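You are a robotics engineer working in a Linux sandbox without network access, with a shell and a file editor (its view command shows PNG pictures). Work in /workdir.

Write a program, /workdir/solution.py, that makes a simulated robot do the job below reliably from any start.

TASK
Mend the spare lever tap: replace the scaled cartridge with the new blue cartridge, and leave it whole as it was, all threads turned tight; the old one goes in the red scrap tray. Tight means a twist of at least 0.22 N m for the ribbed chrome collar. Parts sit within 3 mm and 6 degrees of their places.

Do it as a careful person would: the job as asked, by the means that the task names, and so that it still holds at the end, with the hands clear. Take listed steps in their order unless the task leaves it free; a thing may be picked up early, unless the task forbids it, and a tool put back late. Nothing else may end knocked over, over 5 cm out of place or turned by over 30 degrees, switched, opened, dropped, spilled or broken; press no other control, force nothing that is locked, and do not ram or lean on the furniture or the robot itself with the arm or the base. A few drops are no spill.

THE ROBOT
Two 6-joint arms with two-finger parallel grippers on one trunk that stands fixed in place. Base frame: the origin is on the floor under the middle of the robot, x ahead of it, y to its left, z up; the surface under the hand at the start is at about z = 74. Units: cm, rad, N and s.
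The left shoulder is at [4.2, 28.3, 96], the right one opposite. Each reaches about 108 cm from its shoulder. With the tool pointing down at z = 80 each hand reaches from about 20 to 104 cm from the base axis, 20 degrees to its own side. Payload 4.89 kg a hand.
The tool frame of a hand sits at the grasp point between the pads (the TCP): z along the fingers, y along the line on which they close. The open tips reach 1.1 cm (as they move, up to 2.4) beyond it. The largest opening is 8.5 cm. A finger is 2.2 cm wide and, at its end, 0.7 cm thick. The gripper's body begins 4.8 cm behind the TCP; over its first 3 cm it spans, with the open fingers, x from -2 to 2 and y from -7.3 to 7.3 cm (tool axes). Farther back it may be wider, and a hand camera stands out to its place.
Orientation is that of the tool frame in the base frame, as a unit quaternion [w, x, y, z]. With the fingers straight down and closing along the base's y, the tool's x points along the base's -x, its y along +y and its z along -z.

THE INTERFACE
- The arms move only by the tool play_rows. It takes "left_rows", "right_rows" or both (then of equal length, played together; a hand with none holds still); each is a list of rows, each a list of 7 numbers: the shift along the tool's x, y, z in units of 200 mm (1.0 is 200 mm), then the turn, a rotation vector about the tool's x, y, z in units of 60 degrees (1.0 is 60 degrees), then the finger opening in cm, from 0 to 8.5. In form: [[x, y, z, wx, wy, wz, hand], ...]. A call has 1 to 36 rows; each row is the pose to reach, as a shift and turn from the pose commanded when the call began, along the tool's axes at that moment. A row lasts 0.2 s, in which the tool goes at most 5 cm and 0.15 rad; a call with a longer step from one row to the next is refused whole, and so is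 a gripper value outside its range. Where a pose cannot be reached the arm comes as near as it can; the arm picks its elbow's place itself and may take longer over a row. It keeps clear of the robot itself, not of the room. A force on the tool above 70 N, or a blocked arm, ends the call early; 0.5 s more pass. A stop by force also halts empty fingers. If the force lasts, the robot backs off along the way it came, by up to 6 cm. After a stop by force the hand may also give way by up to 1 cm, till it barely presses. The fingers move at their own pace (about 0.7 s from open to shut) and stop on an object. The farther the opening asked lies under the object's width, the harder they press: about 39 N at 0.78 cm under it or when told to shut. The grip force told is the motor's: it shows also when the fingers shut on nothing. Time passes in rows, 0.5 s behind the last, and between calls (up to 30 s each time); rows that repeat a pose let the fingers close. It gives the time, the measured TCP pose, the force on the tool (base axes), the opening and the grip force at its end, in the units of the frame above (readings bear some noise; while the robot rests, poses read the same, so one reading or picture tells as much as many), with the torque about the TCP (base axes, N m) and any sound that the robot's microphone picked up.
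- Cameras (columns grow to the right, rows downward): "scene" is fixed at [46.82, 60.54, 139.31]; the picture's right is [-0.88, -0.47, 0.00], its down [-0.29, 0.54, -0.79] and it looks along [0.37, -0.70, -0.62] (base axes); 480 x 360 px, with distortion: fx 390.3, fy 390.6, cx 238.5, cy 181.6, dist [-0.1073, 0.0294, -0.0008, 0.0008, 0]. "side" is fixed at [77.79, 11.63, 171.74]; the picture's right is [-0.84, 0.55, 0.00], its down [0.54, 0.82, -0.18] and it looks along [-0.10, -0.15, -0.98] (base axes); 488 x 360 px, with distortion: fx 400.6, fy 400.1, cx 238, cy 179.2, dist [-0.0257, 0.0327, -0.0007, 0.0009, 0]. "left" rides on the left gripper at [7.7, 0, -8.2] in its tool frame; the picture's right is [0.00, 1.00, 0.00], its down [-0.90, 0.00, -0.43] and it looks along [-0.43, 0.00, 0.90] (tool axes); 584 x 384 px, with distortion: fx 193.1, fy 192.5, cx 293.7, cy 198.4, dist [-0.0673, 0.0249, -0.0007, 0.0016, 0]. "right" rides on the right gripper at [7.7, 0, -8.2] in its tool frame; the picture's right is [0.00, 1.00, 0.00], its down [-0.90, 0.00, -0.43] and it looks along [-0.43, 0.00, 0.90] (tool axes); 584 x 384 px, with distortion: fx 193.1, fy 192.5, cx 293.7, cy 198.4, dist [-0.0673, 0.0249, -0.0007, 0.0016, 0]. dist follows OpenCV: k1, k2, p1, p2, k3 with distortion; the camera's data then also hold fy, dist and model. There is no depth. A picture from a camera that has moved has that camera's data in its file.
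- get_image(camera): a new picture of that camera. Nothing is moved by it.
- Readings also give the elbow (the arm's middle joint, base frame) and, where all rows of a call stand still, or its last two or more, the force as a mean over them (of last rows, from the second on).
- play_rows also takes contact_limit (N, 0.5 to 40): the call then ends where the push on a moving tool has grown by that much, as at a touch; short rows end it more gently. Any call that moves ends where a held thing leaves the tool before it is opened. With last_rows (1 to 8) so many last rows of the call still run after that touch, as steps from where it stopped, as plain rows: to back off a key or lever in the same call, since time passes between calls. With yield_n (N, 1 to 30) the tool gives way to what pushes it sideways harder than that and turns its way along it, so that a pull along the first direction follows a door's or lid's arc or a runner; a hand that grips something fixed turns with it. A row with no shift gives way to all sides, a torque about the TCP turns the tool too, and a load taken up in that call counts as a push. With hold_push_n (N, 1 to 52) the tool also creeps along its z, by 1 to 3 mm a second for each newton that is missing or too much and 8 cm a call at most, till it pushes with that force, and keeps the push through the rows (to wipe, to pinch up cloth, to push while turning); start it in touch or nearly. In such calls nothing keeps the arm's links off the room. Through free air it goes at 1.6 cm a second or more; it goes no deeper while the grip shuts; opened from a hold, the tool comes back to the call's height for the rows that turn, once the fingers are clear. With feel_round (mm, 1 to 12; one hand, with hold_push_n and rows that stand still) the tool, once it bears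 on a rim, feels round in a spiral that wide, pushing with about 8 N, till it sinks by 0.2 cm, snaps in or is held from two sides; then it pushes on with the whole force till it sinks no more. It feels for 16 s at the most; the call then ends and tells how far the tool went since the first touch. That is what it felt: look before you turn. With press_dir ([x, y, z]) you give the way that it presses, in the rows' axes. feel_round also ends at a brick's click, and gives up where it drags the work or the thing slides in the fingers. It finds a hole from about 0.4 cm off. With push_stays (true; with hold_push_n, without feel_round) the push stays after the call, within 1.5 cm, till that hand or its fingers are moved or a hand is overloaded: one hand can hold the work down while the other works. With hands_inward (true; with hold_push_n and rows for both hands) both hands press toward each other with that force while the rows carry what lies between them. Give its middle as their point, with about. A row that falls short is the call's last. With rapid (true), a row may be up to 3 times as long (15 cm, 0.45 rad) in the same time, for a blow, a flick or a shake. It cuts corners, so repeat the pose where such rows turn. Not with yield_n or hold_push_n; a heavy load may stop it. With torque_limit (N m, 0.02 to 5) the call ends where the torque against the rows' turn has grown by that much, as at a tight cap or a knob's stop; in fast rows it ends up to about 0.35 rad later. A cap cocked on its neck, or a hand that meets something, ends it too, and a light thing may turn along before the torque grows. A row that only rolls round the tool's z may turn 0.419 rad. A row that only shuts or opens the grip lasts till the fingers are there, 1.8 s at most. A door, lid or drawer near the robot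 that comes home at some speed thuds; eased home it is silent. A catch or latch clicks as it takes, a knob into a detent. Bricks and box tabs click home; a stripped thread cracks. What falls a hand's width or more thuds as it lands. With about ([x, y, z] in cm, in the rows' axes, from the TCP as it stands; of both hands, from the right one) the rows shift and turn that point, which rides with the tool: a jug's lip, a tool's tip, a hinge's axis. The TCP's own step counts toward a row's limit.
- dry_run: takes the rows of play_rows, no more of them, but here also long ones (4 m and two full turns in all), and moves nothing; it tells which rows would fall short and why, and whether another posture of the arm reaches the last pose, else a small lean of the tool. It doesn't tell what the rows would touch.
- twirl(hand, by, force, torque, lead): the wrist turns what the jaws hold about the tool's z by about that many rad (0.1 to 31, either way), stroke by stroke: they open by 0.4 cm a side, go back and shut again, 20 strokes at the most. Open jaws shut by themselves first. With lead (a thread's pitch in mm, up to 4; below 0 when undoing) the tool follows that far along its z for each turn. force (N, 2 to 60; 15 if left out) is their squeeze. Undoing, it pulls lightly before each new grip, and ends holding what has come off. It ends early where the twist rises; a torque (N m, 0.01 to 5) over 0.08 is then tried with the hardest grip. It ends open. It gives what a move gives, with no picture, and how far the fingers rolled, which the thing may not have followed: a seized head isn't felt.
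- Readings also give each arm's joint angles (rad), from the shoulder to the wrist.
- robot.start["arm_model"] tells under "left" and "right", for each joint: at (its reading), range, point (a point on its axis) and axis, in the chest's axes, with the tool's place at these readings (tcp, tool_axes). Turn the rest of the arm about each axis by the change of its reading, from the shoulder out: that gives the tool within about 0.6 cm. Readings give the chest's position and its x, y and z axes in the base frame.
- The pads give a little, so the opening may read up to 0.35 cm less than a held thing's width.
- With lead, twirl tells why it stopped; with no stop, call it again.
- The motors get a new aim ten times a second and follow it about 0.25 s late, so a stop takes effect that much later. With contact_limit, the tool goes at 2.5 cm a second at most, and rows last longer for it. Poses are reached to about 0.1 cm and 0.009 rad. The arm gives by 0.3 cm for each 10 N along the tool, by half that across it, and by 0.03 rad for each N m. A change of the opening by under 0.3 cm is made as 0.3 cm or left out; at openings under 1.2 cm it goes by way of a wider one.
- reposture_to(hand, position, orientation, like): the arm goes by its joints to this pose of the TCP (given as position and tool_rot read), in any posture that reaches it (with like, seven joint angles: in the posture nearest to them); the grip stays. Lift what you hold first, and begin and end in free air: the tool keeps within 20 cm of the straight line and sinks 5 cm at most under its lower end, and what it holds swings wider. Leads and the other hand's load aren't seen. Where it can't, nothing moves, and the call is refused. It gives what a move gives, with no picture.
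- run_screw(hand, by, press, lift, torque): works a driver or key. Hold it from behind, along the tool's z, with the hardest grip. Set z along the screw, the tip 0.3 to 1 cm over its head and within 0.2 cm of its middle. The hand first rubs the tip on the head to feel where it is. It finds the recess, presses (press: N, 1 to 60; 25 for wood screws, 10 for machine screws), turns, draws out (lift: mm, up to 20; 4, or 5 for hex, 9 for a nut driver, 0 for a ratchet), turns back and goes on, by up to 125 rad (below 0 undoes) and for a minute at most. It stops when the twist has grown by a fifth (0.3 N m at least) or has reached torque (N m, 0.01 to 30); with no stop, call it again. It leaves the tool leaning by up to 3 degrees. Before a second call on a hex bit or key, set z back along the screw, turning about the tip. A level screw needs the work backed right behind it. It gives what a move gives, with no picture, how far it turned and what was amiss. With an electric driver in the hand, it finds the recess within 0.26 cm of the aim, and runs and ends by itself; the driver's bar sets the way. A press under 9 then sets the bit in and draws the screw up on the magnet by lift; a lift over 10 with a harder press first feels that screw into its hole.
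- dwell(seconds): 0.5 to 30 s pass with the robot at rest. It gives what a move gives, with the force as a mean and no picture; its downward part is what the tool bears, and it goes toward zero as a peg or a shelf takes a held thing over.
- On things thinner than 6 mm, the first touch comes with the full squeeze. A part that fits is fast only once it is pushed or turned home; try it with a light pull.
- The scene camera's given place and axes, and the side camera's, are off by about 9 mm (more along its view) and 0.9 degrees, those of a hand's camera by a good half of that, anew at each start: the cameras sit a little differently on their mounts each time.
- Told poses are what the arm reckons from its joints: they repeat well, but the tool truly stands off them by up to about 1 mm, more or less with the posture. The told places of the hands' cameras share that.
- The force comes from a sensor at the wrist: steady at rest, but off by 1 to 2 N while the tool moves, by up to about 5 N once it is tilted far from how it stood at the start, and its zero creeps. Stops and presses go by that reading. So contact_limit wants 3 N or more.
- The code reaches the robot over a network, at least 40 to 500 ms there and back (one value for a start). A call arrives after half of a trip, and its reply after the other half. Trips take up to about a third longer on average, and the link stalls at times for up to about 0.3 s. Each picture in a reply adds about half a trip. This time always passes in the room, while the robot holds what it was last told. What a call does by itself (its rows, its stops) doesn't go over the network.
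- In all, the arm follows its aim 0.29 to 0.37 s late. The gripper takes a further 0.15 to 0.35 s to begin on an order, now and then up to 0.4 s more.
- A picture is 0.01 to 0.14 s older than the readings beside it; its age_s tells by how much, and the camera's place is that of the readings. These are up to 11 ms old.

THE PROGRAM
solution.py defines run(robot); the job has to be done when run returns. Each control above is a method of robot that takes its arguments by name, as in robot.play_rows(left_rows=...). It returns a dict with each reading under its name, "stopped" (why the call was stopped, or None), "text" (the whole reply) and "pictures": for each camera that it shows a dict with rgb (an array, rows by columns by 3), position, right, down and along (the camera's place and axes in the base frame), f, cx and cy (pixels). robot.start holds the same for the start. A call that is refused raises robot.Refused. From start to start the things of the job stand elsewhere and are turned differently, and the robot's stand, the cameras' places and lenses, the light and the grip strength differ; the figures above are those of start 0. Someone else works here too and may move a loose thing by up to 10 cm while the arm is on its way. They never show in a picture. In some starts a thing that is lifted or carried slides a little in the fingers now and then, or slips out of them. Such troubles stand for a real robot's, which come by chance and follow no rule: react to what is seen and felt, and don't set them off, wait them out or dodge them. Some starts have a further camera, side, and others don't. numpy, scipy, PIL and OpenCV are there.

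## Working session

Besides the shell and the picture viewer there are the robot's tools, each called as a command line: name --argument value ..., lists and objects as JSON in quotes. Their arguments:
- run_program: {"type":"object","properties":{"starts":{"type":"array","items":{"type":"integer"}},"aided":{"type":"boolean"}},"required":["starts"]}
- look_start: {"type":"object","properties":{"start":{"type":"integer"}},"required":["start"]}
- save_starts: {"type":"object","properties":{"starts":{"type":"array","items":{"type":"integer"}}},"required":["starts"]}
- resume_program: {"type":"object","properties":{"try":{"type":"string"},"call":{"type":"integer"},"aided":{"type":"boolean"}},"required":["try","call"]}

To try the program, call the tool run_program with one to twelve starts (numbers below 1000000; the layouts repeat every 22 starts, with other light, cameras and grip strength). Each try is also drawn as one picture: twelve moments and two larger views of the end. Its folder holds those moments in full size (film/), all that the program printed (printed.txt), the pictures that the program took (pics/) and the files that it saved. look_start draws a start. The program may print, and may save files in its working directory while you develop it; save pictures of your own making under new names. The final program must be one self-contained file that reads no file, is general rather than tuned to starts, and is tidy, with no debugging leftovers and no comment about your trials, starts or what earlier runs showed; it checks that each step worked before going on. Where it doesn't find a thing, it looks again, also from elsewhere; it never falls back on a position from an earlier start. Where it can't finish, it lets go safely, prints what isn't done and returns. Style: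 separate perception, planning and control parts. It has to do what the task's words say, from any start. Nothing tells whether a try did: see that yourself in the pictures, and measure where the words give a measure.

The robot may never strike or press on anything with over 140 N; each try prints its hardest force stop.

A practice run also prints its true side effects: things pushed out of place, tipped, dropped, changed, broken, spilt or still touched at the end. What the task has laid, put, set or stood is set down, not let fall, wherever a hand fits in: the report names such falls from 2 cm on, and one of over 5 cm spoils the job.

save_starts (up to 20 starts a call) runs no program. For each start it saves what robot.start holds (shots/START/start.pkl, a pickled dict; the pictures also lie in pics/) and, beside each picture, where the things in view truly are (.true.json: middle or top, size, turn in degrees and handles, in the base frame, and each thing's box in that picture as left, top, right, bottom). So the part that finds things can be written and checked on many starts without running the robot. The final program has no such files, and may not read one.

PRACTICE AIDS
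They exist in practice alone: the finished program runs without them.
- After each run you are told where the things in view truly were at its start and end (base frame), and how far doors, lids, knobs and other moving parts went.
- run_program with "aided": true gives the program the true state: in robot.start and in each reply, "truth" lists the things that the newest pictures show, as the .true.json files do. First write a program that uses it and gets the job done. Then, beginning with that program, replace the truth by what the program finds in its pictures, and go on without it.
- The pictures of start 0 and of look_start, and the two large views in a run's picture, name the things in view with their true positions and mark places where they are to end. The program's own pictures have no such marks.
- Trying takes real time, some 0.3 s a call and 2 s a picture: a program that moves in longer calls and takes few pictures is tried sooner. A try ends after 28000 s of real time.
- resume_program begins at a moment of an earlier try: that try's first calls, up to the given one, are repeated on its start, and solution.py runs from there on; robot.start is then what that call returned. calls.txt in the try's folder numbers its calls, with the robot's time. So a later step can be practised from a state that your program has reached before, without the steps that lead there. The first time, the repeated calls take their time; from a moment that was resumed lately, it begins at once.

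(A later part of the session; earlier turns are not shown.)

```bash
cd /workdir; cat src/c_plan.py
```

```text
# ============================================================================
# Planning
# ============================================================================

Grasp = namedtuple("Grasp", "tool width cost", defaults=[0.0])

# Heights over a part's underside: of the TCP in a grasp from above, and of the pads in the other grasps.
GRIP_HEIGHT = {LEVER: 2.45, COLLAR: 2.4, OLD: 3.7, NEW: 3.7}
TOP_GRIP_HEIGHT = 4.75
HOLD_HEIGHTS = {LEVER: (0.9, 1.7), COLLAR: (1.1, 1.8), OLD: (1.8, 2.5), NEW: (1.8, 2.5)}

# Heights over the board at which the parts are lined up with the tap, and at which they are let go on it.
HOVER = {NEW: 9.9, COLLAR: 14.0, LEVER: 14.0}
LET_GO = {NEW: 8.5, COLLAR: 8.1, LEVER: 11.1}


class Kinematics:
    """Reach and link positions of one arm, from the robot's own arm model."""

    def __init__(self, start, side):
        model = start["arm_model"][side]
        points = np.array(model["point"]) + start["chest position"]
        across = unit(np.array(model["axis"][1]))
        outward = unit(np.array(model["axis"][5]))
        tcp = np.array(model["tcp"]) + start["chest position"]
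        tool_z = unit(np.array(model["tool_axes"][2]))

        def in_plane(v):
            return float(np.linalg.norm(v - across * (v @ across)))

        self.shoulder = points[0]
        self.upper = in_plane(points[3] - points[1])
        self.fore = in_plane(points[4] - points[3])
        self.offset = float((points[5] - points[0]) @ across)
        self.wrist = abs(float((points[6] - points[5]) @ outward))
        self.hand = float((tcp - points[5]) @ tool_z)
        self.roll_limit = model["range"][6][1] - 0.08

    def solve(self, poses):
        """Spare reach, wrist roll, heading of the arm and its joints' places for an array of poses."""
        poses = np.asarray(poses).reshape(-1, 4, 4)
        x, z = poses[:, :3, 0], poses[:, :3, 2]
        outer = poses[:, :3, 3] - self.hand * z
        d = outer - self.shoulder
        radius = np.maximum(np.hypot(d[:, 0], d[:, 1]), abs(self.offset) + 1)
        heading = np.arctan2(d[:, 1], d[:, 0]) - np.arcsin(self.offset / radius)
        ahead = np.stack([np.cos(heading), np.sin(heading), 0 * heading], 1)
        across = np.cross(UP, ahead)
        link = np.cross(z, across)
        regular = np.linalg.norm(link, axis=1)
        link = unit(link)
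        inner = outer - self.wrist * link
        end = inner - self.offset * across
        r, h = np.sum((end - self.shoulder) * ahead, 1), end[:, 2] - self.shoulder[2]
        span = np.hypot(r, h)
        cosine = (self.upper ** 2 + span ** 2 - self.fore ** 2) / (2 * self.upper * span)
        rise = np.arctan2(h, r) + np.arccos(np.clip(cosine, -1, 1))
        elbow = self.shoulder + self.upper * (np.cos(rise)[:, None] * ahead + np.sin(rise)[:, None] * UP)
        roll = np.arctan2(np.sum(np.cross(-link, x) * z, 1), np.sum(-link * x, 1))
        spare = np.minimum(self.upper + self.fore - span, span - 28)
        spare = np.where((np.abs(roll) < self.roll_limit) & (regular > 0.4), spare, -10)
        return dict(spare=spare, roll=roll, heading=heading, outer=outer, inner=inner, end=end, elbow=elbow)

    def spare(self, poses):
        return float(self.solve(poses)["spare"].min())

    def heading(self, position):
        return float(self.solve(tool_pose(position, 0))["heading"][0])

    def rolled(self, position, roll, tilt=0.0):
        """Pose with the given wrist roll, the fingers leaning away from the shoulder by `tilt`."""
        heading = self.heading(position)
        lean = -tilt * np.array([-np.sin(heading), np.cos(heading), 0])
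        return tool_pose(position, heading + np.pi - roll, lean)

    def between(self, A, B, step, angle, least=1):
        """Poses from A (left out) to B that turn the way the wrist can."""
        leans, yaws = [], []
        for T, state in zip((A, B), self.solve([A, B])["heading"]):
            upright = T @ FLIP
            leans.append(lean_of(upright[:3, 2]))
            yaws.append(state + np.pi + wrap(yaw_of(upright) - state - np.pi))
        distance, swing = gap(A, B)
        if swing < 0.5 and abs(yaws[1] - yaws[0]) > 5.5 and self.solve([A, B])["roll"].prod() > 0:
            yaws[1] = yaws[0] + wrap(yaws[1] - yaws[0])
        swing = np.linalg.norm(leans[1] - leans[0]) + abs(yaws[1] - yaws[0])
        count = int(max(least, np.ceil(distance / step), np.ceil(swing / angle)))
        s = np.arange(1, count + 1)[:, None] / count
        rotation = (Rotation.from_rotvec(leans[0] + s * (leans[1] - leans[0]))
                    * Rotation.from_rotvec((yaws[0] + s * (yaws[1] - yaws[0])) * UP))
        poses = np.tile(np.eye(4), (count, 1, 1))
        poses[:, :3, :3] = rotation.as_matrix() @ FLIP[:3, :3]
        poses[:, :3, 3] = A[:3, 3] + s * (B[:3, 3] - A[:3, 3])
        return list(poses)


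def hand_spheres(opening):
    """Spheres (x, y, z, radius) that cover the gripper and its camera, in the tool frame."""
    half, tip = opening / 2, finger_reach(opening)
    spheres = [(7.7, 0, -8.2, 2.4), (5.0, 0, -10.5, 2.0), (-4.8, 0, -10.0, 2.4), (-4.8, 0, -12.5, 2.4),
               (0, 0, -7.0, 2.4), (0, 0, -10.0, 4.2), (0, 0, -14.0, 4.5), (0, 0, -19.0, 5.0)]
    for side in (-1, 1):
        for x in (-0.7, 0.7):
            spheres += [(x, side * (half + 0.35), tip - 0.45, 0.45), (x, side * (half + 0.5), tip - 1.5, 0.6),
                        (x, side * (half + 0.8), tip - 2.8, 0.85)]
        spheres += [(0, side * (half + 1.3), tip - 4.6, 1.4), (0, side * (half + 1.6), tip - 6.6, 1.8),
                    (0, side * 3.5, -7.0, 2.2)]
        spheres += [(0, side * y, z, 1.2) for y, z in np.linspace((half + 2.0, tip - 4.4), (5.6, -7.8), 3)]
    return np.array(spheres, float)


def part_spheres(name, T):
    """Spheres that roughly fill a part at a pose."""
    spheres = [(0, 0, 0.5, 0.5)] + [(x, 0, 2.5, 0.8) for x in (3.0, 4.3, 5.6, 6.9, 8.1) * (name == LEVER)]
    for radius, low, high in SECTIONS[name]:
        angles = np.arange(0, 2 * np.pi, 1.1 / radius)
        spheres += [((radius - 0.5) * np.cos(a), (radius - 0.5) * np.sin(a), z, 0.5)
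                    for z in {low + 0.5, high - 0.5} for a in angles]
    spheres = np.array(spheres)
    return np.column_stack([apply(T, spheres[:, :3]), spheres[:, 3]])


def clearance(poses, spheres, solids):
    """Least distance from the solids of spheres that ride on each of many poses."""
    centres = spheres[:, :3] @ poses[:, :3, :3].transpose(0, 2, 1) + poses[:, None, :3, 3]
    return np.min([(solid.distance(centres) - spheres[:, 3]).min(1) for solid in solids], 0)


def turn_between(poses, T):
    """A measure of the turn from a pose to each of many: the angle's square for small ones, 4 at the most."""
    return 3 - np.einsum("nij,ij->n", poses[:, :3, :3], T[:3, :3])


def opening_for(width, is_tight=False):
    return width + 1.0 if is_tight else float(np.clip(width + 2.2, 3.5, 8.3))


def top_grasp(name, height, tilt=0.0, spin=0.0):
    """The tool in a part's frame: from above, with the TCP on its axis, tilted toward the hand's camera."""
    return Grasp(pose((0, 0, height + 0.8 * abs(np.sin(tilt))), spin * UP) @ turn(y=tilt) @ FLIP, WIDTH[name])


def fitting_grasps(name):
    """Grasps in which a loose part can be brought to its place."""
    if name == LEVER:
        return [top_grasp(name, GRIP_HEIGHT[name], 0, spin) for spin in (0, np.pi)]
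    tilts = [0] if name == COLLAR else rad(np.arange(-20, 26, 5))
    return [top_grasp(name, GRIP_HEIGHT[name], tilt) for tilt in tilts]


@functools.lru_cache
def turning_grasps(name):
    """Grasps from all sides, in which a fallen part can be taken and turned over. Those with a cost are makeshifts."""
    lengthwise, endwise = turn(z=np.pi / 2), turn(x=np.pi / 2)
    holds = [(shift(z=height), WIDTH[name], 0) for height in HOLD_HEIGHTS[name]]
    if name == LEVER:
        holds += [(shift(z=0.7) @ lengthwise, WIDTH[name], 0), (shift(4.2, 0, 2.55) @ endwise, 0.6, 0),
                  (shift(6.8, 0, 2.7) @ endwise, 0.5, 2), (shift(z=1.4) @ endwise, 2.8, 2),
                  (shift(3.9, 0, 2.55), 1.73, 2), (shift(6.8, 0, 2.7), 1.73, 3)]
    elif name == COLLAR:
        holds += [(shift(z=1.42) @ endwise, 2.85, 2)]
    else:
        holds += [(shift(z=5.9), 1.0, 3), (shift(z=3.2) @ endwise, 6.4, 3)]
    grasps, solids = [], part_solids(name, np.eye(4))
    for (frame, width, cost), depth, angle, spin in itertools.product(
            holds, (0.9, 0.45), np.arange(32) * np.pi / 16, (0, np.pi)):
        tool = frame @ turn(y=angle) @ turn(z=spin) @ FLIP @ shift(z=depth - finger_reach(width))
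        poses = np.array([tool, tool @ shift(z=-2)])
        openings = opening_for(width, True), opening_for(width)
        if all(clearance(poses, hand_spheres(opening), solids).min() > 0.1 for opening in openings):
            grasps.append(Grasp(tool, width, cost + 3 * (depth < 0.9)))
    return grasps


def spun(name, T):
    """The poses that a part cannot be told from by its shape."""
    if name == LEVER:
        return T[None]
    level = T @ turn(z=np.arctan2(-T[2, 1], -T[2, 0]))
    return np.array([level @ turn(z=angle) for angle in np.arange(24) * np.pi / 12])


def shortest_path(cost, first, last, rise):
    """Cheapest path through a grid of steps by heights, as pairs of indices, and its cost."""
    index = np.arange(cost.size).reshape(cost.shape)
    rows, columns = cost.shape
    links = []
    for di, dj in ((0, 1), (1, 0), (1, 1), (1, -1), (1, 2), (1, -2), (2, 1), (2, -1)):
        a = index[:rows - di, max(0, -dj):columns - max(0, dj)].ravel()
        b = a + di * columns + dj
        links.append((np.hypot(di, rise * dj) * (cost.flat[a] + cost.flat[b]) / 2, a, b))
    weights, a, b = map(np.concatenate, zip(*links))
    totals, before = dijkstra(csr_matrix((weights, (a, b)), (cost.size,) * 2), False, index[0, first], True)
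    path = [index[-1, last]]
    while before[path[-1]] >= 0:
        path.append(before[path[-1]])
    return np.unravel_index(path[::-1], cost.shape), totals[path[0]]


class Planner:
    """Finds poses and ways for one arm that are within reach and clear of the bench."""

    SPARE, APPROACH, BARRED = 0.25, 4.5, 1e6

    def __init__(self, kinematics, bench):
        self.kin, self.bench = kinematics, bench
        self.failed = []

    def room(self, poses, opening, load=None, without=()):
        """Least distance of the arm, the hand and its load from the things, for each pose."""
        poses = np.asarray(poses).reshape(-1, 4, 4)
        spheres = np.vstack([hand_spheres(opening)] + ([part_spheres(*load)] if load else []))
        state, solids = self.kin.solve(poses), self.bench.solids(without)
        links = np.stack([state["outer"], state["inner"],
                          *(state["end"] + s * (state["elbow"] - state["end"]) for s in (0, 0.25, 0.5, 0.75))], 1)
        return np.minimum(clearance(poses, spheres, solids),
                          np.min([solid.distance(links).min(1) for solid in solids], 0) - 6.5)

    def way(self, start, goal, opening, load=None):
        """Poses along a clear way between two free poses, or None. A load is kept low."""
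        least = min(0.4, self.room([start, goal], opening, load).min() - 0.2)
        spare = min(self.SPARE, self.kin.spare([start, goal])) - 0.15
        low, high = sorted([start[2, 3], goal[2, 3]])
        heights = np.arange(low, max(high + 4, BOARD_Z + 24), 0.5)
        ends = [int(np.argmin(np.abs(heights - T[2, 3]))) for T in (start, goal)]
        middle = self.kin.between(start, goal, 99, 99, 2)[0]
        for back, aside in ((0, 0), (6, 0), (3, 8), (3, -8), (14, 0), (8, 16), (8, -16)):
            offset = apply(turn(z=self.kin.heading(middle[:3, 3])), (-back, aside, 0))
            corners = [start, shift(*offset) @ middle, goal]
            track = np.array([start] + [T for A, B in zip(corners, corners[1:])
                                        for T in self.kin.between(A, placed(B, (*B[:2, 3], A[2, 3])), 1.0, 0.065)])
            poses = np.repeat(track[:, None], len(heights), 1)
            poses[:, :, 2, 3] = heights
            poses[0, ends[0]], poses[-1, ends[1]] = start, goal
            room = self.room(poses, opening, load).reshape(poses.shape[:2])
            state = self.kin.solve(poses)
            cost = 1 + 25 * np.maximum(1.5 - room, 0) ** 2 + (0.25 if load else 0) * (heights - low)
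            cost[(room < least) | (state["spare"].reshape(room.shape) < spare)] = 10 * self.BARRED
            path, total = shortest_path(cost, *ends, 0.5)
            if total < self.BARRED and np.abs(np.diff(state["roll"].reshape(room.shape)[path])).max() < 1:
                return list(poses[path][1:])
        return None

    def lift(self, tool, opening, load):
        """Height by which to raise a part that has just been gripped, so that it comes clear."""
        heights = np.arange(1.2, 8, 0.3)
        tools = [raised(tool, height) for height in heights]
        room = np.minimum(self.room(tools, opening, load), 0.7)
        return heights[np.argmax(np.where(self.kin.solve(tools)["spare"] > 0.1, room, -np.inf))]

    def effort(self, tools, name, width, is_tight=False):
        """Cost of opening or shutting the jaws about a part at each of many tool poses; infinite where it can't be."""
        shape = tools.shape[:-2]
        tools = tools.reshape(-1, 4, 4)
        cost = np.full(len(tools), np.inf)
        tilt = np.arccos(np.clip(-tools[:, 2, 2], -1, 1))
        backs = tools @ shift(z=-self.APPROACH)
        spare = np.min([self.kin.solve(poses)["spare"] for poses in (tools, backs, shift(z=1.5) @ tools)], 0)
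        k = np.flatnonzero((spare > self.SPARE) & (tilt < rad(62)))
        floor = self.bench.solids(only=("floor", "plate"))
        k = k[clearance(tools[k], hand_spheres(width), floor) > 0.1]
        if len(k):
            opening = opening_for(width, is_tight)
            sides = clearance(tools[k], hand_spheres(opening), self.bench.solids(("floor", name)))
            room = np.minimum(*(self.room(poses[k], opening, None, (name,)) for poses in (tools, backs)))
            cost[k] = np.where(room > 0.1, (tilt[k] / 0.6) ** 2 + 1.5 / (0.2 + np.abs(sides)) + 0.5 / (0.3 + spare[k])
                               + 0.03 * self.kin.solve(tools[k])["roll"] ** 2, np.inf)
        for T in self.failed:
            same = (np.linalg.norm(tools[:, :3, 3] - T[:3, 3], axis=1) < 2)
            cost += 3 * (same & (turn_between(tools, T) < 0.15))
        return cost.reshape(shape)

    def opening(self, tool, name, width):
        """The widest useful opening of the jaws about a part for which there is room."""
        for opening in np.linspace(opening_for(width), opening_for(width, True), 7):
            if self.room([tool, tool @ shift(z=-2)], opening, None, (name,)).min() > 0.3:
                break
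        return float(opening)

    def on_tap_grasp(self, name, roll=0.0, height=None):
        """The tool from straight above about a part on the tap, at about a wrist roll."""
        T = self.bench.parts[name]
        if name != LEVER:
            return self.kin.rolled(apply(T, (0, 0, height or GRIP_HEIGHT[name])), roll)
        tools = np.array([T @ grasp.tool for grasp in fitting_grasps(name)])
        return tools[np.argmin(np.abs(self.kin.solve(tools)["roll"]))]

    def over_tap(self, name, held, near, may_spin=True, lever_turn=0.0):
        """Tool pose that holds a part level over the tap's axis, and its cost.

        Round parts may be spun to suit the arm.
        """
        T = self.bench.tap @ pose(HOVER[name] * UP, lever_turn * UP)
        if name != LEVER:
            T = placed(turn(z=yaw_of(near @ held)), T[:3, 3])
        angles = np.arange(-18, 18) * np.pi / 18 if may_spin and name != LEVER else [0]
        tools = np.array([T @ turn(z=angle) for angle in angles]) @ inverse(held)
        state = self.kin.solve(tools)
        cost = self.effort(shift(z=LET_GO[name] - HOVER[name]) @ tools, name, WIDTH[name])
        cost += 0.2 * turn_between(tools, near) + 0.4 * state["roll"] ** 2
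        cost[state["spare"] <= self.SPARE] = np.inf
        return tools[np.argmin(cost)], cost.min()

    def in_tray(self, held, near):
        """Tool pose that sets the old cartridge on the tray's floor, standing or lying, and its cost."""
        rest = np.eye(4) if held[2, 2] < -0.8 else ON_SIDE @ turn(z=-np.arctan2(held[2, 1], held[2, 0]))
        offsets = np.array(list(itertools.product((-1.5, 0, 1.5), (-2, 0, 2))))
        parts = np.array([self.bench.tray @ pose((x, y, TRAY_FLOOR), (0, 0, yaw)) @ shift(-3 * rest[0, 2]) @ rest
                          for x, y in offsets for yaw in np.arange(36) * np.pi / 18])
        tools = parts @ inverse(held)
        cost = self.effort(tools, OLD, WIDTH[OLD]) + 0.2 * turn_between(tools, near)
        room = clearance(parts, part_spheres(OLD, np.eye(4)), self.bench.solids(("floor", OLD)))
        cost += np.where(room > 0.5, 1 / np.maximum(room, 0.5), np.inf)
        return tools[np.argmin(cost)], cost.min()

    def old_grasp(self):
        """The least tilted grasp of the old cartridge in the tap that also reaches into the tray."""
        T = self.bench.parts[OLD]
        options = []
        for tilt in rad(np.arange(0, 26, 5)):
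            tool = self.kin.rolled(apply(T, (0, 0, TOP_GRIP_HEIGHT + 0.8 * np.sin(tilt))), 0, tilt)
            options.append((min(self.in_tray(inverse(tool) @ T, tool)[1], 20) + 2 * tilt, tool))
        return min(options, key=lambda option: option[0])[1]

    def fitting_grasp(self, name):
        """The best tool pose at which to take a loose part to its place, or None."""
        grasps = fitting_grasps(name) + [grasp for grasp in turning_grasps(name) if name == OLD and not grasp.cost]
        tools = spun(name, self.bench.parts[name])[None] @ np.array([grasp.tool for grasp in grasps])[:, None]
        picks = self.effort(tools, name, WIDTH[name], True)
        options = [(np.inf, None)]
        for k in np.argsort(picks.min(1))[:24]:
            if np.isfinite(picks[k].min()):
                tool, held = tools[k, np.argmin(picks[k])], inverse(grasps[k].tool)
                _, cost = self.in_tray(held, tool) if name == OLD else self.over_tap(name, held, tool)
                options.append((picks[k].min() + cost + (k >= len(fitting_grasps(name))), tool))
        return min(options, key=lambda option: option[0])[1]

    def spots(self, name, wanted, spacing, count):
        """Places on the board that are well within reach, with up to `wanted` cm of room, near the tap."""
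        points = grid_on(self.bench.board, (-9.5, -27), (9.5, 27), 1.0).reshape(-1, 3)
        free = np.min([solid.distance(points + UP) for solid in self.bench.solids(("floor", name))], 0)
        spare = self.kin.solve([self.kin.rolled(point + 3 * UP, 0) for point in points])["spare"]
        score = np.minimum(free, wanted) + 0.25 * np.minimum(spare, 10) - 9 * (spare < 0.8) - 9 * (free < 3.2)
        score -= 0.12 * np.linalg.norm(points - self.bench.tap[:3, 3], axis=1)
        chosen = []
        for _ in range(count):
            chosen.append(points[np.argmax(score)])
            score[np.linalg.norm(points - chosen[-1], axis=1) < spacing] = -np.inf
        return chosen

    def site_costs(self, name, parts):
        """Cost of each of many poses for leaving a part there."""
        spheres = part_spheres(name, np.eye(4))
        room = clearance(parts, spheres, self.bench.solids(("floor", name)))
        on_green = [self.bench.on_board(apply(T, spheres[:, :3]), 1.2).all() for T in parts]
        return np.where(room > 0.8, 4 / np.clip(room, 0.8, 4) + 0.8 * np.logical_not(on_green), np.inf)

    def parking(self, name, held, near):
        """Tool pose that stands a held part on the board, out of the way."""
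        yaw = yaw_of(near @ held)
        parts = np.array([pose(spot, (0, 0, yaw + angle)) for spot in self.spots(name, 5, 2, 25)
                          for angle in np.arange(-12, 12) * np.pi / 12])
        tools = parts @ inverse(held)
        cost = self.effort(shift(z=0.3) @ tools, name, WIDTH[name]) + self.site_costs(name, parts)
        cost += 0.2 * turn_between(tools, near) - 0.1 * np.minimum(self.kin.solve(tools)["spare"], 10)
        cost += 0.06 * np.linalg.norm(parts[:, :2, 3] - self.bench.tap[:2, 3], axis=1)
        return tools[np.argmin(cost)] if np.isfinite(cost.min()) else None

    def right_below(self, tool, name, held):
        """Tool pose that sets a part down on the nearest free spot just as it is held."""
        spots = np.array(self.spots(name, 6, 3, 20))
        points = apply(tool @ held, SHAPES[name].patches)
        tools = np.array([shift(*spot - (*points[:, :2].mean(0), points[:, 2].min())) @ tool for spot in spots])
        return tools[np.argmin(np.minimum(self.effort(tools, name, WIDTH[name]), 99) + 0.05 * np.arange(len(spots)))]

    def is_parked(self, name):
        """Whether a loose part stands upright and free."""
        T = self.bench.parts[name]
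        room = clearance(T[None], part_spheres(name, np.eye(4)), self.bench.solids(("floor", name)))[0]
        return tilt_of(T) < 0.3 and T[2, 3] < BOARD_Z + 0.6 and room > 0.5 and not self.bench.in_tray(T[:3, 3])

    def leaning(self, name, parts, tool, most):
        """Tool poses that set a part down leaning by up to `most`, so that it falls into the given poses."""
        tools = parts @ tool
        leans = np.array([lean_of(-T[:3, 2]) for T in tools])
        size = np.linalg.norm(leans, axis=1, keepdims=True) + 1e-9
        motions = np.column_stack([parts[:, :3, 3] * 0, -leans * np.clip(size - 0.55, 0, most) / size])
        pivots = motion_matrices(np.column_stack([parts[:, :3, 3], 0 * leans]))
        parts_now = pivots @ motion_matrices(motions) @ np.linalg.inv(pivots) @ parts
        lowest = (parts_now[:, 2, :3] @ SHAPES[name].points[::23].T).min(1) + parts_now[:, 2, 3]
        parts_now[:, 2, 3] += BOARD_Z - lowest
        return parts_now @ tool, np.linalg.norm(motions, axis=1)

    def turn_over(self, name):
        """The first move toward standing a part upright on a free spot, or None.

        A move is a tool pose to take it at, its width there, a tool pose to leave it at and the pose that it gets.
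        """
        here = spun(name, self.bench.parts[name])
        firsts = [(self.effort(here @ grasp.tool, name, grasp.width, True) + grasp.cost, grasp)
                  for grasp in turning_grasps(name)]
        firsts.sort(key=lambda first: first[0].min())
        firsts, grasps = zip(*[first for rank, first in enumerate(firsts) if rank < 20 or not first[1].cost])
        parts = np.array([pose(spot, (0, 0, yaw)) @ shift(-2 * rest[0, 2]) @ rest for spot in self.spots(name, 9, 7, 4)
                          for rest in RESTS[name] for yaw in np.arange(16) * np.pi / 8])
        upright, site_costs = parts[:, 2, 2] > 0.9, self.site_costs(name, parts)
        most = np.where(upright & (name in (LEVER, COLLAR)), 0.6, 0.12)[:, None]
        takes, puts, tools = [], [], []
        for grasp in grasps:
            takes.append(self.effort(parts @ grasp.tool, name, grasp.width) + grasp.cost)
            options = [self.leaning(name, parts, grasp.tool, share * most) for share in (0, 0.5, 1)]
            costs = np.array([self.effort(poses, name, grasp.width) + 8 * lean ** 2 for poses, lean in options])
            puts.append(costs.min(0) + site_costs)
            tools.append(np.array([poses for poses, _ in options])[costs.argmin(0), np.arange(len(parts))])
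        firsts, takes, puts = map(np.array, (firsts, takes, puts))
        ready = np.min([self.effort(parts @ grasp.tool, name, grasp.width) for grasp in fitting_grasps(name)], 0)
        onward = np.where(upright, np.minimum(ready, 6), np.inf)
        for _ in range(2):
            onward = np.where(upright, onward, 3 + (takes + (puts + onward).min(1, keepdims=True)).min(0))
        total = firsts.min(1, keepdims=True) + puts + onward
        if not np.isfinite(total.min()):
            return None
        g, site = np.unravel_index(np.argmin(total), total.shape)
        return here[np.argmin(firsts[g])] @ grasps[g].tool, grasps[g].width, tools[g][site], parts[site]

    def vantages(self, target, distance, count, load=None):
        """Tool poses from which the hand's camera sees a point from different sides."""
        options = []
        for roll, tilt, extra in itertools.product(rad([0, 55, -55, 110, -110, 160, -160]), (0, 0.35, 0.6), (0, 4, 8)):
            tool = self.kin.rolled(target, roll, tilt) @ shift(z=-distance - extra)
            options.append((tool, apply(tool, (7.7, 0, -8.2)), 0.15 * tilt + 0.02 * extra + 0.02 * abs(roll)))
        tools, eyes, cost = map(np.array, zip(*options))
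        sight = target + np.linspace(0.2, 1, 16)[:, None, None] * (eyes - target)
        cost += 0.4 * (np.min([solid.distance(sight) for solid in self.bench.solids()], (0, 1)) < 0.8)
        cost[(self.kin.solve(tools)["spare"] < 2 * self.SPARE) | (self.room(tools, 8.5, load) < 1.5)] = np.inf
        directions, apart, chosen = unit(eyes - target), np.full(len(tools), 0.6), []
        while len(chosen) < count and np.isfinite(cost.min()):
            k = np.argmin(cost - apart)
            chosen.append(tools[k])
            apart, cost[k] = np.minimum(apart, np.linalg.norm(directions - directions[k], axis=1)), np.inf
        return chosen
```

```bash
cd /workdir; cat src/d_control.py
```

```text
# ============================================================================
# Control
# ============================================================================

class Arm:
    """Moves one arm to absolute poses and keeps its latest readings.

    Its load, while it has one, is a part's name and the part's pose in the tool frame.
    """

    GIVE = np.array([0.028, 0.028, 0.056])

    def __init__(self, robot, side):
        self.robot = robot
        self.side = side
        self.kin = Kinematics(robot.start, side)
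        self.zero = np.zeros(3)
        self.load = None
        self.read({**robot.start, "stopped": None})
        self.aim = self.pose.copy()
        self.opening = min(8.5, self.width)

    def read(self, reply):
        w, x, y, z = reply[self.side + "_tool_rot"]
        self.pose = pose(reply[self.side + "_position"], Rotation.from_quat([x, y, z, w]).as_rotvec())
        self.width = reply[self.side + "_width"]
        self.raw_force = np.array(reply[self.side + "_ft_force"])
        self.stopped = reply["stopped"]
        self.lost_touch = "left the tool" in (self.stopped or "")
        if self.lost_touch:
            self.aim = self.pose.copy()
            if self.load:
                raise Dropped(f"the {self.load[0]} slipped out of the jaws")

    @property
    def position(self):
        return self.pose[:3, 3].copy()

    @property
    def force(self):
        return self.raw_force - self.zero

    def settle(self, seconds=0.6):
        self.read(self.robot.dwell(seconds=seconds))

    def tare(self):
        """Take the wrist sensor's zero; the hand must touch nothing."""
        self.settle(1.0)
        self.zero = self.raw_force.copy()

    def resync(self):
        """Work out the commanded pose from the reached one and the load on the tool."""
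        load = self.pose[:3, :3].T @ self.force
        self.aim = self.pose @ shift(*(-self.GIVE * load * (np.linalg.norm(load) > 2.5)))

    def play(self, poses, **options):
        """Go through the poses, one a row; returns False where the call was stopped."""
        for first in range(0, len(poses), 36):
            chunk = poses[first:first + 36]
            rows = []
            for T in chunk:
                D = inverse(self.aim) @ T
                rows.append([*map(float, D[:3, 3] / 20), *map(float, rotvec_of(D) / rad(60)), float(self.opening)])
            self.read(self.robot.play_rows(**{self.side + "_rows": rows}, **options))
            if self.lost_touch:
                nearest = np.argmin([np.dot(gap(self.pose, T), (1, 15)) for T in chunk])
                return self.play(poses[first + nearest:], **options)
            self.aim = chunk[-1].copy()
            if self.stopped or "hold_push_n" in options:
                self.resync()
                return not self.stopped
        return True

    def line(self, goal, step=2.0, angle=0.13, rest=1, **options):
        return self.play(self.kin.between(self.aim, goal, step, angle) + [goal] * rest, **options)

    def glide(self, way, exact=False):
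        """Follow closely spaced poses through free air, and make sure of the arrival."""
        poses, goal = [self.aim], way[-1]
        for T, following in zip(way, way[1:] + [None]):
            if following is None or np.any(np.array(gap(poses[-1], following)) > (2.1, 0.14)):
                poses += self.kin.between(poses[-1], T, 3.0, 0.14)
        arrived = self.play(poses[1:] + [goal])
        for _ in range(3):
            distance, angle = gap(self.pose, goal)
            if np.linalg.norm(self.force) > 12:
                self.resync()
                self.line(shift(*2 * unit(self.force)) @ self.pose)
                raise Trouble(f"the {self.side} hand met something on its way to {goal[:3, 3].round(1)}")
            if not arrived or distance > 1.5 or angle > 0.1:
                self.aim = self.pose.copy()
                raise Trouble(f"the {self.side} hand did not get to {goal[:3, 3].round(1)}")
            if distance < (0.06 if exact else 0.2) and angle < (0.008 if exact else 0.015):
                return
            self.aim = self.pose.copy()
            arrived = self.line(goal)

    def roll(self, angle, rise=0.0, step=0.35, **options):
        """Turn about the tool's z (positive is clockwise from above) while rising."""
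        count = int(np.ceil(abs(angle) / step))
        poses = [self.aim @ pose((0, 0, -rise * k / count), (0, 0, angle * k / count)) for k in range(1, count + 1)]
        return self.play(poses + poses[-1:], **options)

    def swing(self, point, angle, **options):
        """Turn clockwise about the vertical through a point."""
        angles = np.linspace(0, angle, 1 + int(np.ceil(abs(angle) / 0.1 + 1e-6)))[1:]
        poses = [pose(point, (0, 0, -a)) @ shift(*-point) @ self.aim for a in angles]
        return self.play(poses + poses[-1:], **options)

    def touch(self, goal, limit=5.0, step=0.25):
        """Move toward the goal until something is met; returns True if it was."""
        return not self.line(goal, step=step, rest=0, contact_limit=limit)

    def press(self, force, rows=8, **options):
        """Push straight down with the given force."""
        down = [float(v) for v in -self.aim[2, :3]]
        self.play([self.aim] * rows, hold_push_n=force, press_dir=down, **options)

    def relax(self):
        """Take the load off what the hand has pressed or gripped."""
        for _ in range(3):
            if np.linalg.norm(self.force) > 3:
                self.resync()
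                self.line(self.pose, rest=2)

    def tug(self, force):
        """Pull up in small steps at what the jaws hold; returns whether it bears the force, and then eases off."""
        start, before = self.position, self.aim
        while self.position[2] < start[2] + 0.5:
            self.line(raised(self.aim, 0.18), rest=2)
            if self.force[2] < -force:
                self.line(before)
                return True
        return False

    def fingers(self, opening):
        if abs(opening - self.opening) < 0.15:
            return
        self.opening = opening
        self.play([self.aim] * 2)
        for _ in range(3):
            before = self.width
            if abs(before - opening) < 0.2:
                break
            self.settle(0.5)
            if abs(self.width - before) < 0.05:
                break

    def twirl(self, angle, **options):
        """Turn what the jaws hold stroke by stroke; returns whether the twist rose to the torque asked for."""
        self.read(self.robot.twirl(hand=self.side, by=angle, **options))
        self.aim = self.pose.copy()
        self.opening = min(8.5, self.width)
        return "torque" in (self.stopped or "")

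    def picture(self):
        return self.robot.get_image(camera=self.side)["pictures"][self.side]


class Hand:
    """One arm with its camera and its planner: it looks for the parts, takes them and sets them down."""

    def __init__(self, arm, bench):
        self.arm, self.bench = arm, bench
        self.planner = Planner(arm.kin, bench)
        self.mount, self.white, self.album = np.eye(4), None, []
        self.lost, self.misses, self.grip_width = {}, 0, 0.0

    def go(self, goal, exact=False):
        way = self.planner.way(self.arm.aim, goal, self.arm.width, self.arm.load)
        if way is None:
            raise Trouble(f"there is no clear way to {goal[:3, 3].round(1)}")
        self.arm.glide(way, exact)
        self.feel_load()

    def rise(self, height):
        self.arm.glide([raised(self.arm.aim, height)])

    def draw_back(self):
        """Draw the hand back along its fingers, as far as there is room."""
        for length in (6, 4, 2):
            tool = self.arm.aim @ shift(z=-length)
            if self.arm.kin.spare([tool]) > 0 and self.planner.room([tool], self.arm.width)[0] > 0.3:
                return self.arm.glide([tool])

    def look(self):
        picture = self.arm.picture()
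        if self.white is None:
            self.white = table_tint(View(picture))
        view = View(picture, self.mount, self.white)
        view.hide_hand(self.arm.pose, self.arm.width)
        return view

    def look_from(self, tools, earlier=itertools.repeat(None)):
        """Pictures from those of the tool poses that can be reached."""
        views = []
        for tool, before in zip(tools, earlier):
            try:
                self.go(tool, exact=before is not None)
            except Dropped:
                raise
            except Trouble:
                continue
            if not self.arm.load:
                self.arm.fingers(8.5)
            views.append(self.look())
            views[-1].before = before
        return views

    def look_at(self, target, distance, count):
        """Pictures of a point from several sides."""
        return self.look_from(self.planner.vantages(target, distance, count, self.arm.load))

    def look_again(self):
        """Pictures from where the first ones of the bench were taken, to be compared with these."""
        return self.look_from([view.tool for view in self.album], self.album)

    def lose(self, name, near):
        self.bench.parts.pop(name, None)
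        self.lost[name] = near

    def take_stock(self, may_search):
        """After a mishap: put down what is left in the jaws, and find the lost parts again."""
        arm = self.arm
        if arm.load:
            arm.settle(1.0)
            if arm.width > 0.25:
                self.land()
            else:
                (name, held), arm.load = arm.load, None
                self.lose(name, (arm.pose @ held)[:3, 3])
        for name in list(self.lost) if may_search else ():
            self.locate(name)

    def land(self):
        """Set down by feel a part that may hang in the jaws in any way; it then has to be looked for."""
        arm, (name, held) = self.arm, self.arm.load
        arm.load = name, inverse(arm.pose) @ placed(arm.pose @ held, arm.position - 8 * UP)
        self.grip_width = arm.width
        self.lift()
        tool = self.planner.right_below(arm.aim, *arm.load)
        self.go(tool)
        arm.tare()
        arm.touch(raised(tool, -10), 3.5, 0.3)
        self.let_go(name)
        self.lose(name, arm.position)

    def sweeps(self, near):
        """Sets of pictures that cover ever more of the bench, each with the middle and the reach of its area."""
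        yield self.look_at(near, 22, 3), near, 24
        yield self.look_again(), self.bench.board[:3, 3], 45
        for x, y in ((0, 16), (0, -16), (14, 0), (6, 32), (6, -32), (-10, 0)):
            target = apply(self.bench.board, (x, y, 0))
            yield self.look_at(target, 22, 3), target, 24

    def locate(self, name):
        """Search for a lost part: on the tap, about where it was last, then all over the bench."""
        bench, near = self.bench, np.array([*self.lost[name][:2], BOARD_Z])
        T, share = None, 0.0
        if self.arm.position[2] < BOARD_Z + 12:
            self.draw_back()
        if np.linalg.norm(near - bench.tap[:3, 3]) < 5:
            T, share = find_on_tap(name, self.look_at(apply(bench.tap, (0, 0, 11)), 9, 3), bench)
        if share < CERTAIN:
            finds = (self.search(name, *sweep) for sweep in self.sweeps(near))
            T = next((find for find in finds if find is not None), T if share > LIKELY else None)
        if T is None:
            raise Trouble(f"the {name} is nowhere to be seen")
        bench.put(name, T)
        del self.lost[name]

    def search(self, name, views, target, reach):
        """Search pictures for a part, and make sure of it from close by; returns its pose or None."""
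        T, share = find_loose(name, views, self.bench, target, reach) if views else (None, 0)
        if share < 0.3:
            return None
        place = apply(T, MIDDLE[name])
        self.bench.parts[name] = T
        try:
            close = self.look_at(place, 10, 3)
        finally:
            del self.bench.parts[name]
        T, share = find_loose(name, close + views[:2], self.bench, place, 6, True)
        return T if share > SURE else None

    def watch_tap(self, view):
        """Bring the tap's pose up to date from a picture; if it has gone from there, find it again."""
        hide_solids(view, self.bench.solids(("floor", "plate")))
        if self.arm.load:
            hide_solids(view, part_solids(self.arm.load[0], self.arm.pose @ self.arm.load[1]))
        tap = follow_tap(view, self.bench.tap)
        if tap is None:
            tap = find_tap(self.look_at(self.bench.tap[:3, 3], 24, 4), self.bench.board)
            if tap is not None:
                self.bench.move_tap(tap)
            raise Trouble("the tap was not where it had been")
        self.bench.move_tap(tap)

    def watch(self, name):
        """Bring a part's pose up to date from a new picture, and return how it has moved."""
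        view, before = self.look(), self.bench.parts[name]
        T, share = follow_part(name, view, self.bench)
        if share < SURE + 0.06 - 0.05 * min(self.misses, 2):
            self.misses += 1
            self.lose(name, before[:3, 3])
            raise Trouble(f"the {name} was not where it had been")
        self.bench.parts[name], self.misses = T, 0
        if name != LEVER:
            T = T @ turn(z=-rotvec_of(inverse(before) @ T)[2])
        return T @ inverse(before)

    def feel_load(self):
        if self.arm.load and self.arm.width < self.grip_width - 0.25:
            raise Dropped(f"the jaws have lost their hold on the {self.arm.load[0]}")

    def watch_load(self):
        """Bring the held part's place in the jaws up to date from a new picture, which is returned."""
        self.feel_load()
        (name, held), view = self.arm.load, self.look()
        T, share = find_held(name, view, self.arm.pose, self.arm.pose @ held, self.bench.solids(("floor", "leaflet")))
        if share < LIKELY:
            raise Dropped(f"the {name} does not sit in the jaws as it should")
        self.arm.load = name, inverse(self.arm.pose) @ T
        return view

    def line_up(self, tool):
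        """Bring the jaws to the start of their way in to a grasp, and open them for a clear view."""
        self.go(tool @ shift(z=-Planner.APPROACH))
        if self.planner.room([self.arm.aim], 7.2)[0] > 0.5:
            self.arm.fingers(7.2)

    def grip(self, name, tool, width):
        """Go in along the fingers and shut them on a part; if it is not there as thought, it counts as lost."""
        arm, opening = self.arm, self.planner.opening(tool, name, width)
        arm.fingers(opening)
        arm.glide([tool @ shift(z=-Planner.APPROACH)], exact=True)
        arm.tare()
        if arm.touch(tool, 6, 0.5) and gap(arm.pose, tool)[0] > 0.35:
            problem = "the fingers met something on their way in"
        else:
            arm.fingers(0)
            if abs(arm.width - width) < 0.45:
                return
            problem = f"the jaws shut to {arm.width:.1f} cm instead of {width:.1f} cm"
        self.planner.failed.append(tool)
        self.back_out(opening)
        self.lose(name, self.bench.parts[name][:3, 3])
        raise Trouble(problem)

    def take(self, name):
        """Note that the gripped part moves with the hand from now on."""
        self.arm.load = name, inverse(self.arm.pose) @ self.bench.parts.pop(name)
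        self.grip_width = self.arm.width

    def pick(self, name, tool, width):
        self.line_up(tool)
        tool = self.watch(name) @ tool
        room = self.planner.room([tool], opening_for(width, True), None, (name,))[0]
        if room < -0.1 or self.arm.kin.spare([tool]) < 0:
            raise Trouble(f"the {name} has shifted")
        self.grip(name, tool, width)
        self.take(name)
        self.lift()
        self.watch_load()

    def lift(self):
        """Raise the held part clear of what it stood on or in."""
        arm, (name, held) = self.arm, self.arm.load
        if arm.touch(raised(arm.aim, self.planner.lift(arm.aim, arm.width, self.arm.load)), 14, 0.4):
            self.planner.failed.append(arm.pose)
            self.let_go(name)
            self.lose(name, (arm.pose @ held)[:3, 3])
            raise Trouble(f"the {name} did not come up")

    def back_out(self, opening):
        self.arm.fingers(opening)
        self.arm.line(self.arm.aim @ shift(z=-Planner.APPROACH), step=1.0)

    def let_go(self, name):
        """Open the jaws about a part and draw them back."""
        self.arm.load = None
        self.back_out(self.planner.opening(self.arm.aim, name, self.arm.width))

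    def set_down(self, tool, rests_at=None):
        """Lower the held part till it bears, let go of it and see where it stays."""
        arm, (name, held) = self.arm, self.arm.load
        planned = tool @ held
        self.go(raised(tool, 1.5))
        self.watch_load()
        arm.tare()
        if not arm.touch(raised(tool, -1.0), 3.5, 0.2):
            self.rise(2)
            raise Trouble(f"the {name} met no floor")
        T = arm.pose @ self.arm.load[1]
        self.bench.parts[name] = raised(T, planned[2, 3] - T[2, 3]) if rests_at is None else rests_at
        self.let_go(name)
        self.watch(name)

    def turn_over(self, name):
        """Make one move toward standing a fallen or badly placed part on a free spot."""
        move = self.planner.turn_over(name)
        if move is None:
            self.lose(name, self.bench.parts[name][:3, 3])
            raise Trouble(f"the {name} lies where it cannot be gripped")
        take_at, width, leave_at, rests_at = move
        self.pick(name, take_at, width)
        self.set_down(leave_at, rests_at)

    def park(self):
        name, held = self.arm.load
        tool = self.planner.parking(name, held, self.arm.aim)
        if tool is None or abs(self.grip_width - WIDTH[name]) > 1:
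            tool = self.planner.right_below(self.arm.aim, name, held)
        self.set_down(tool)

    def stow(self, name):
        """See to it that a part that is off the tap stands upright on the board."""
        if self.arm.load:
            self.park()
        for _ in range(4):
            if self.planner.is_parked(name):
                return
            self.turn_over(name)
        raise Trouble(f"the {name} would not stand")

    def fetch(self, name):
        """End up holding a loose part in a grasp that suits its place."""
        for _ in range(4):
            tool = self.planner.fitting_grasp(name)
            if tool is not None:
                return self.pick(name, tool, WIDTH[name])
            self.turn_over(name)
        raise Trouble(f"the {name} cannot be taken the right way round")
```

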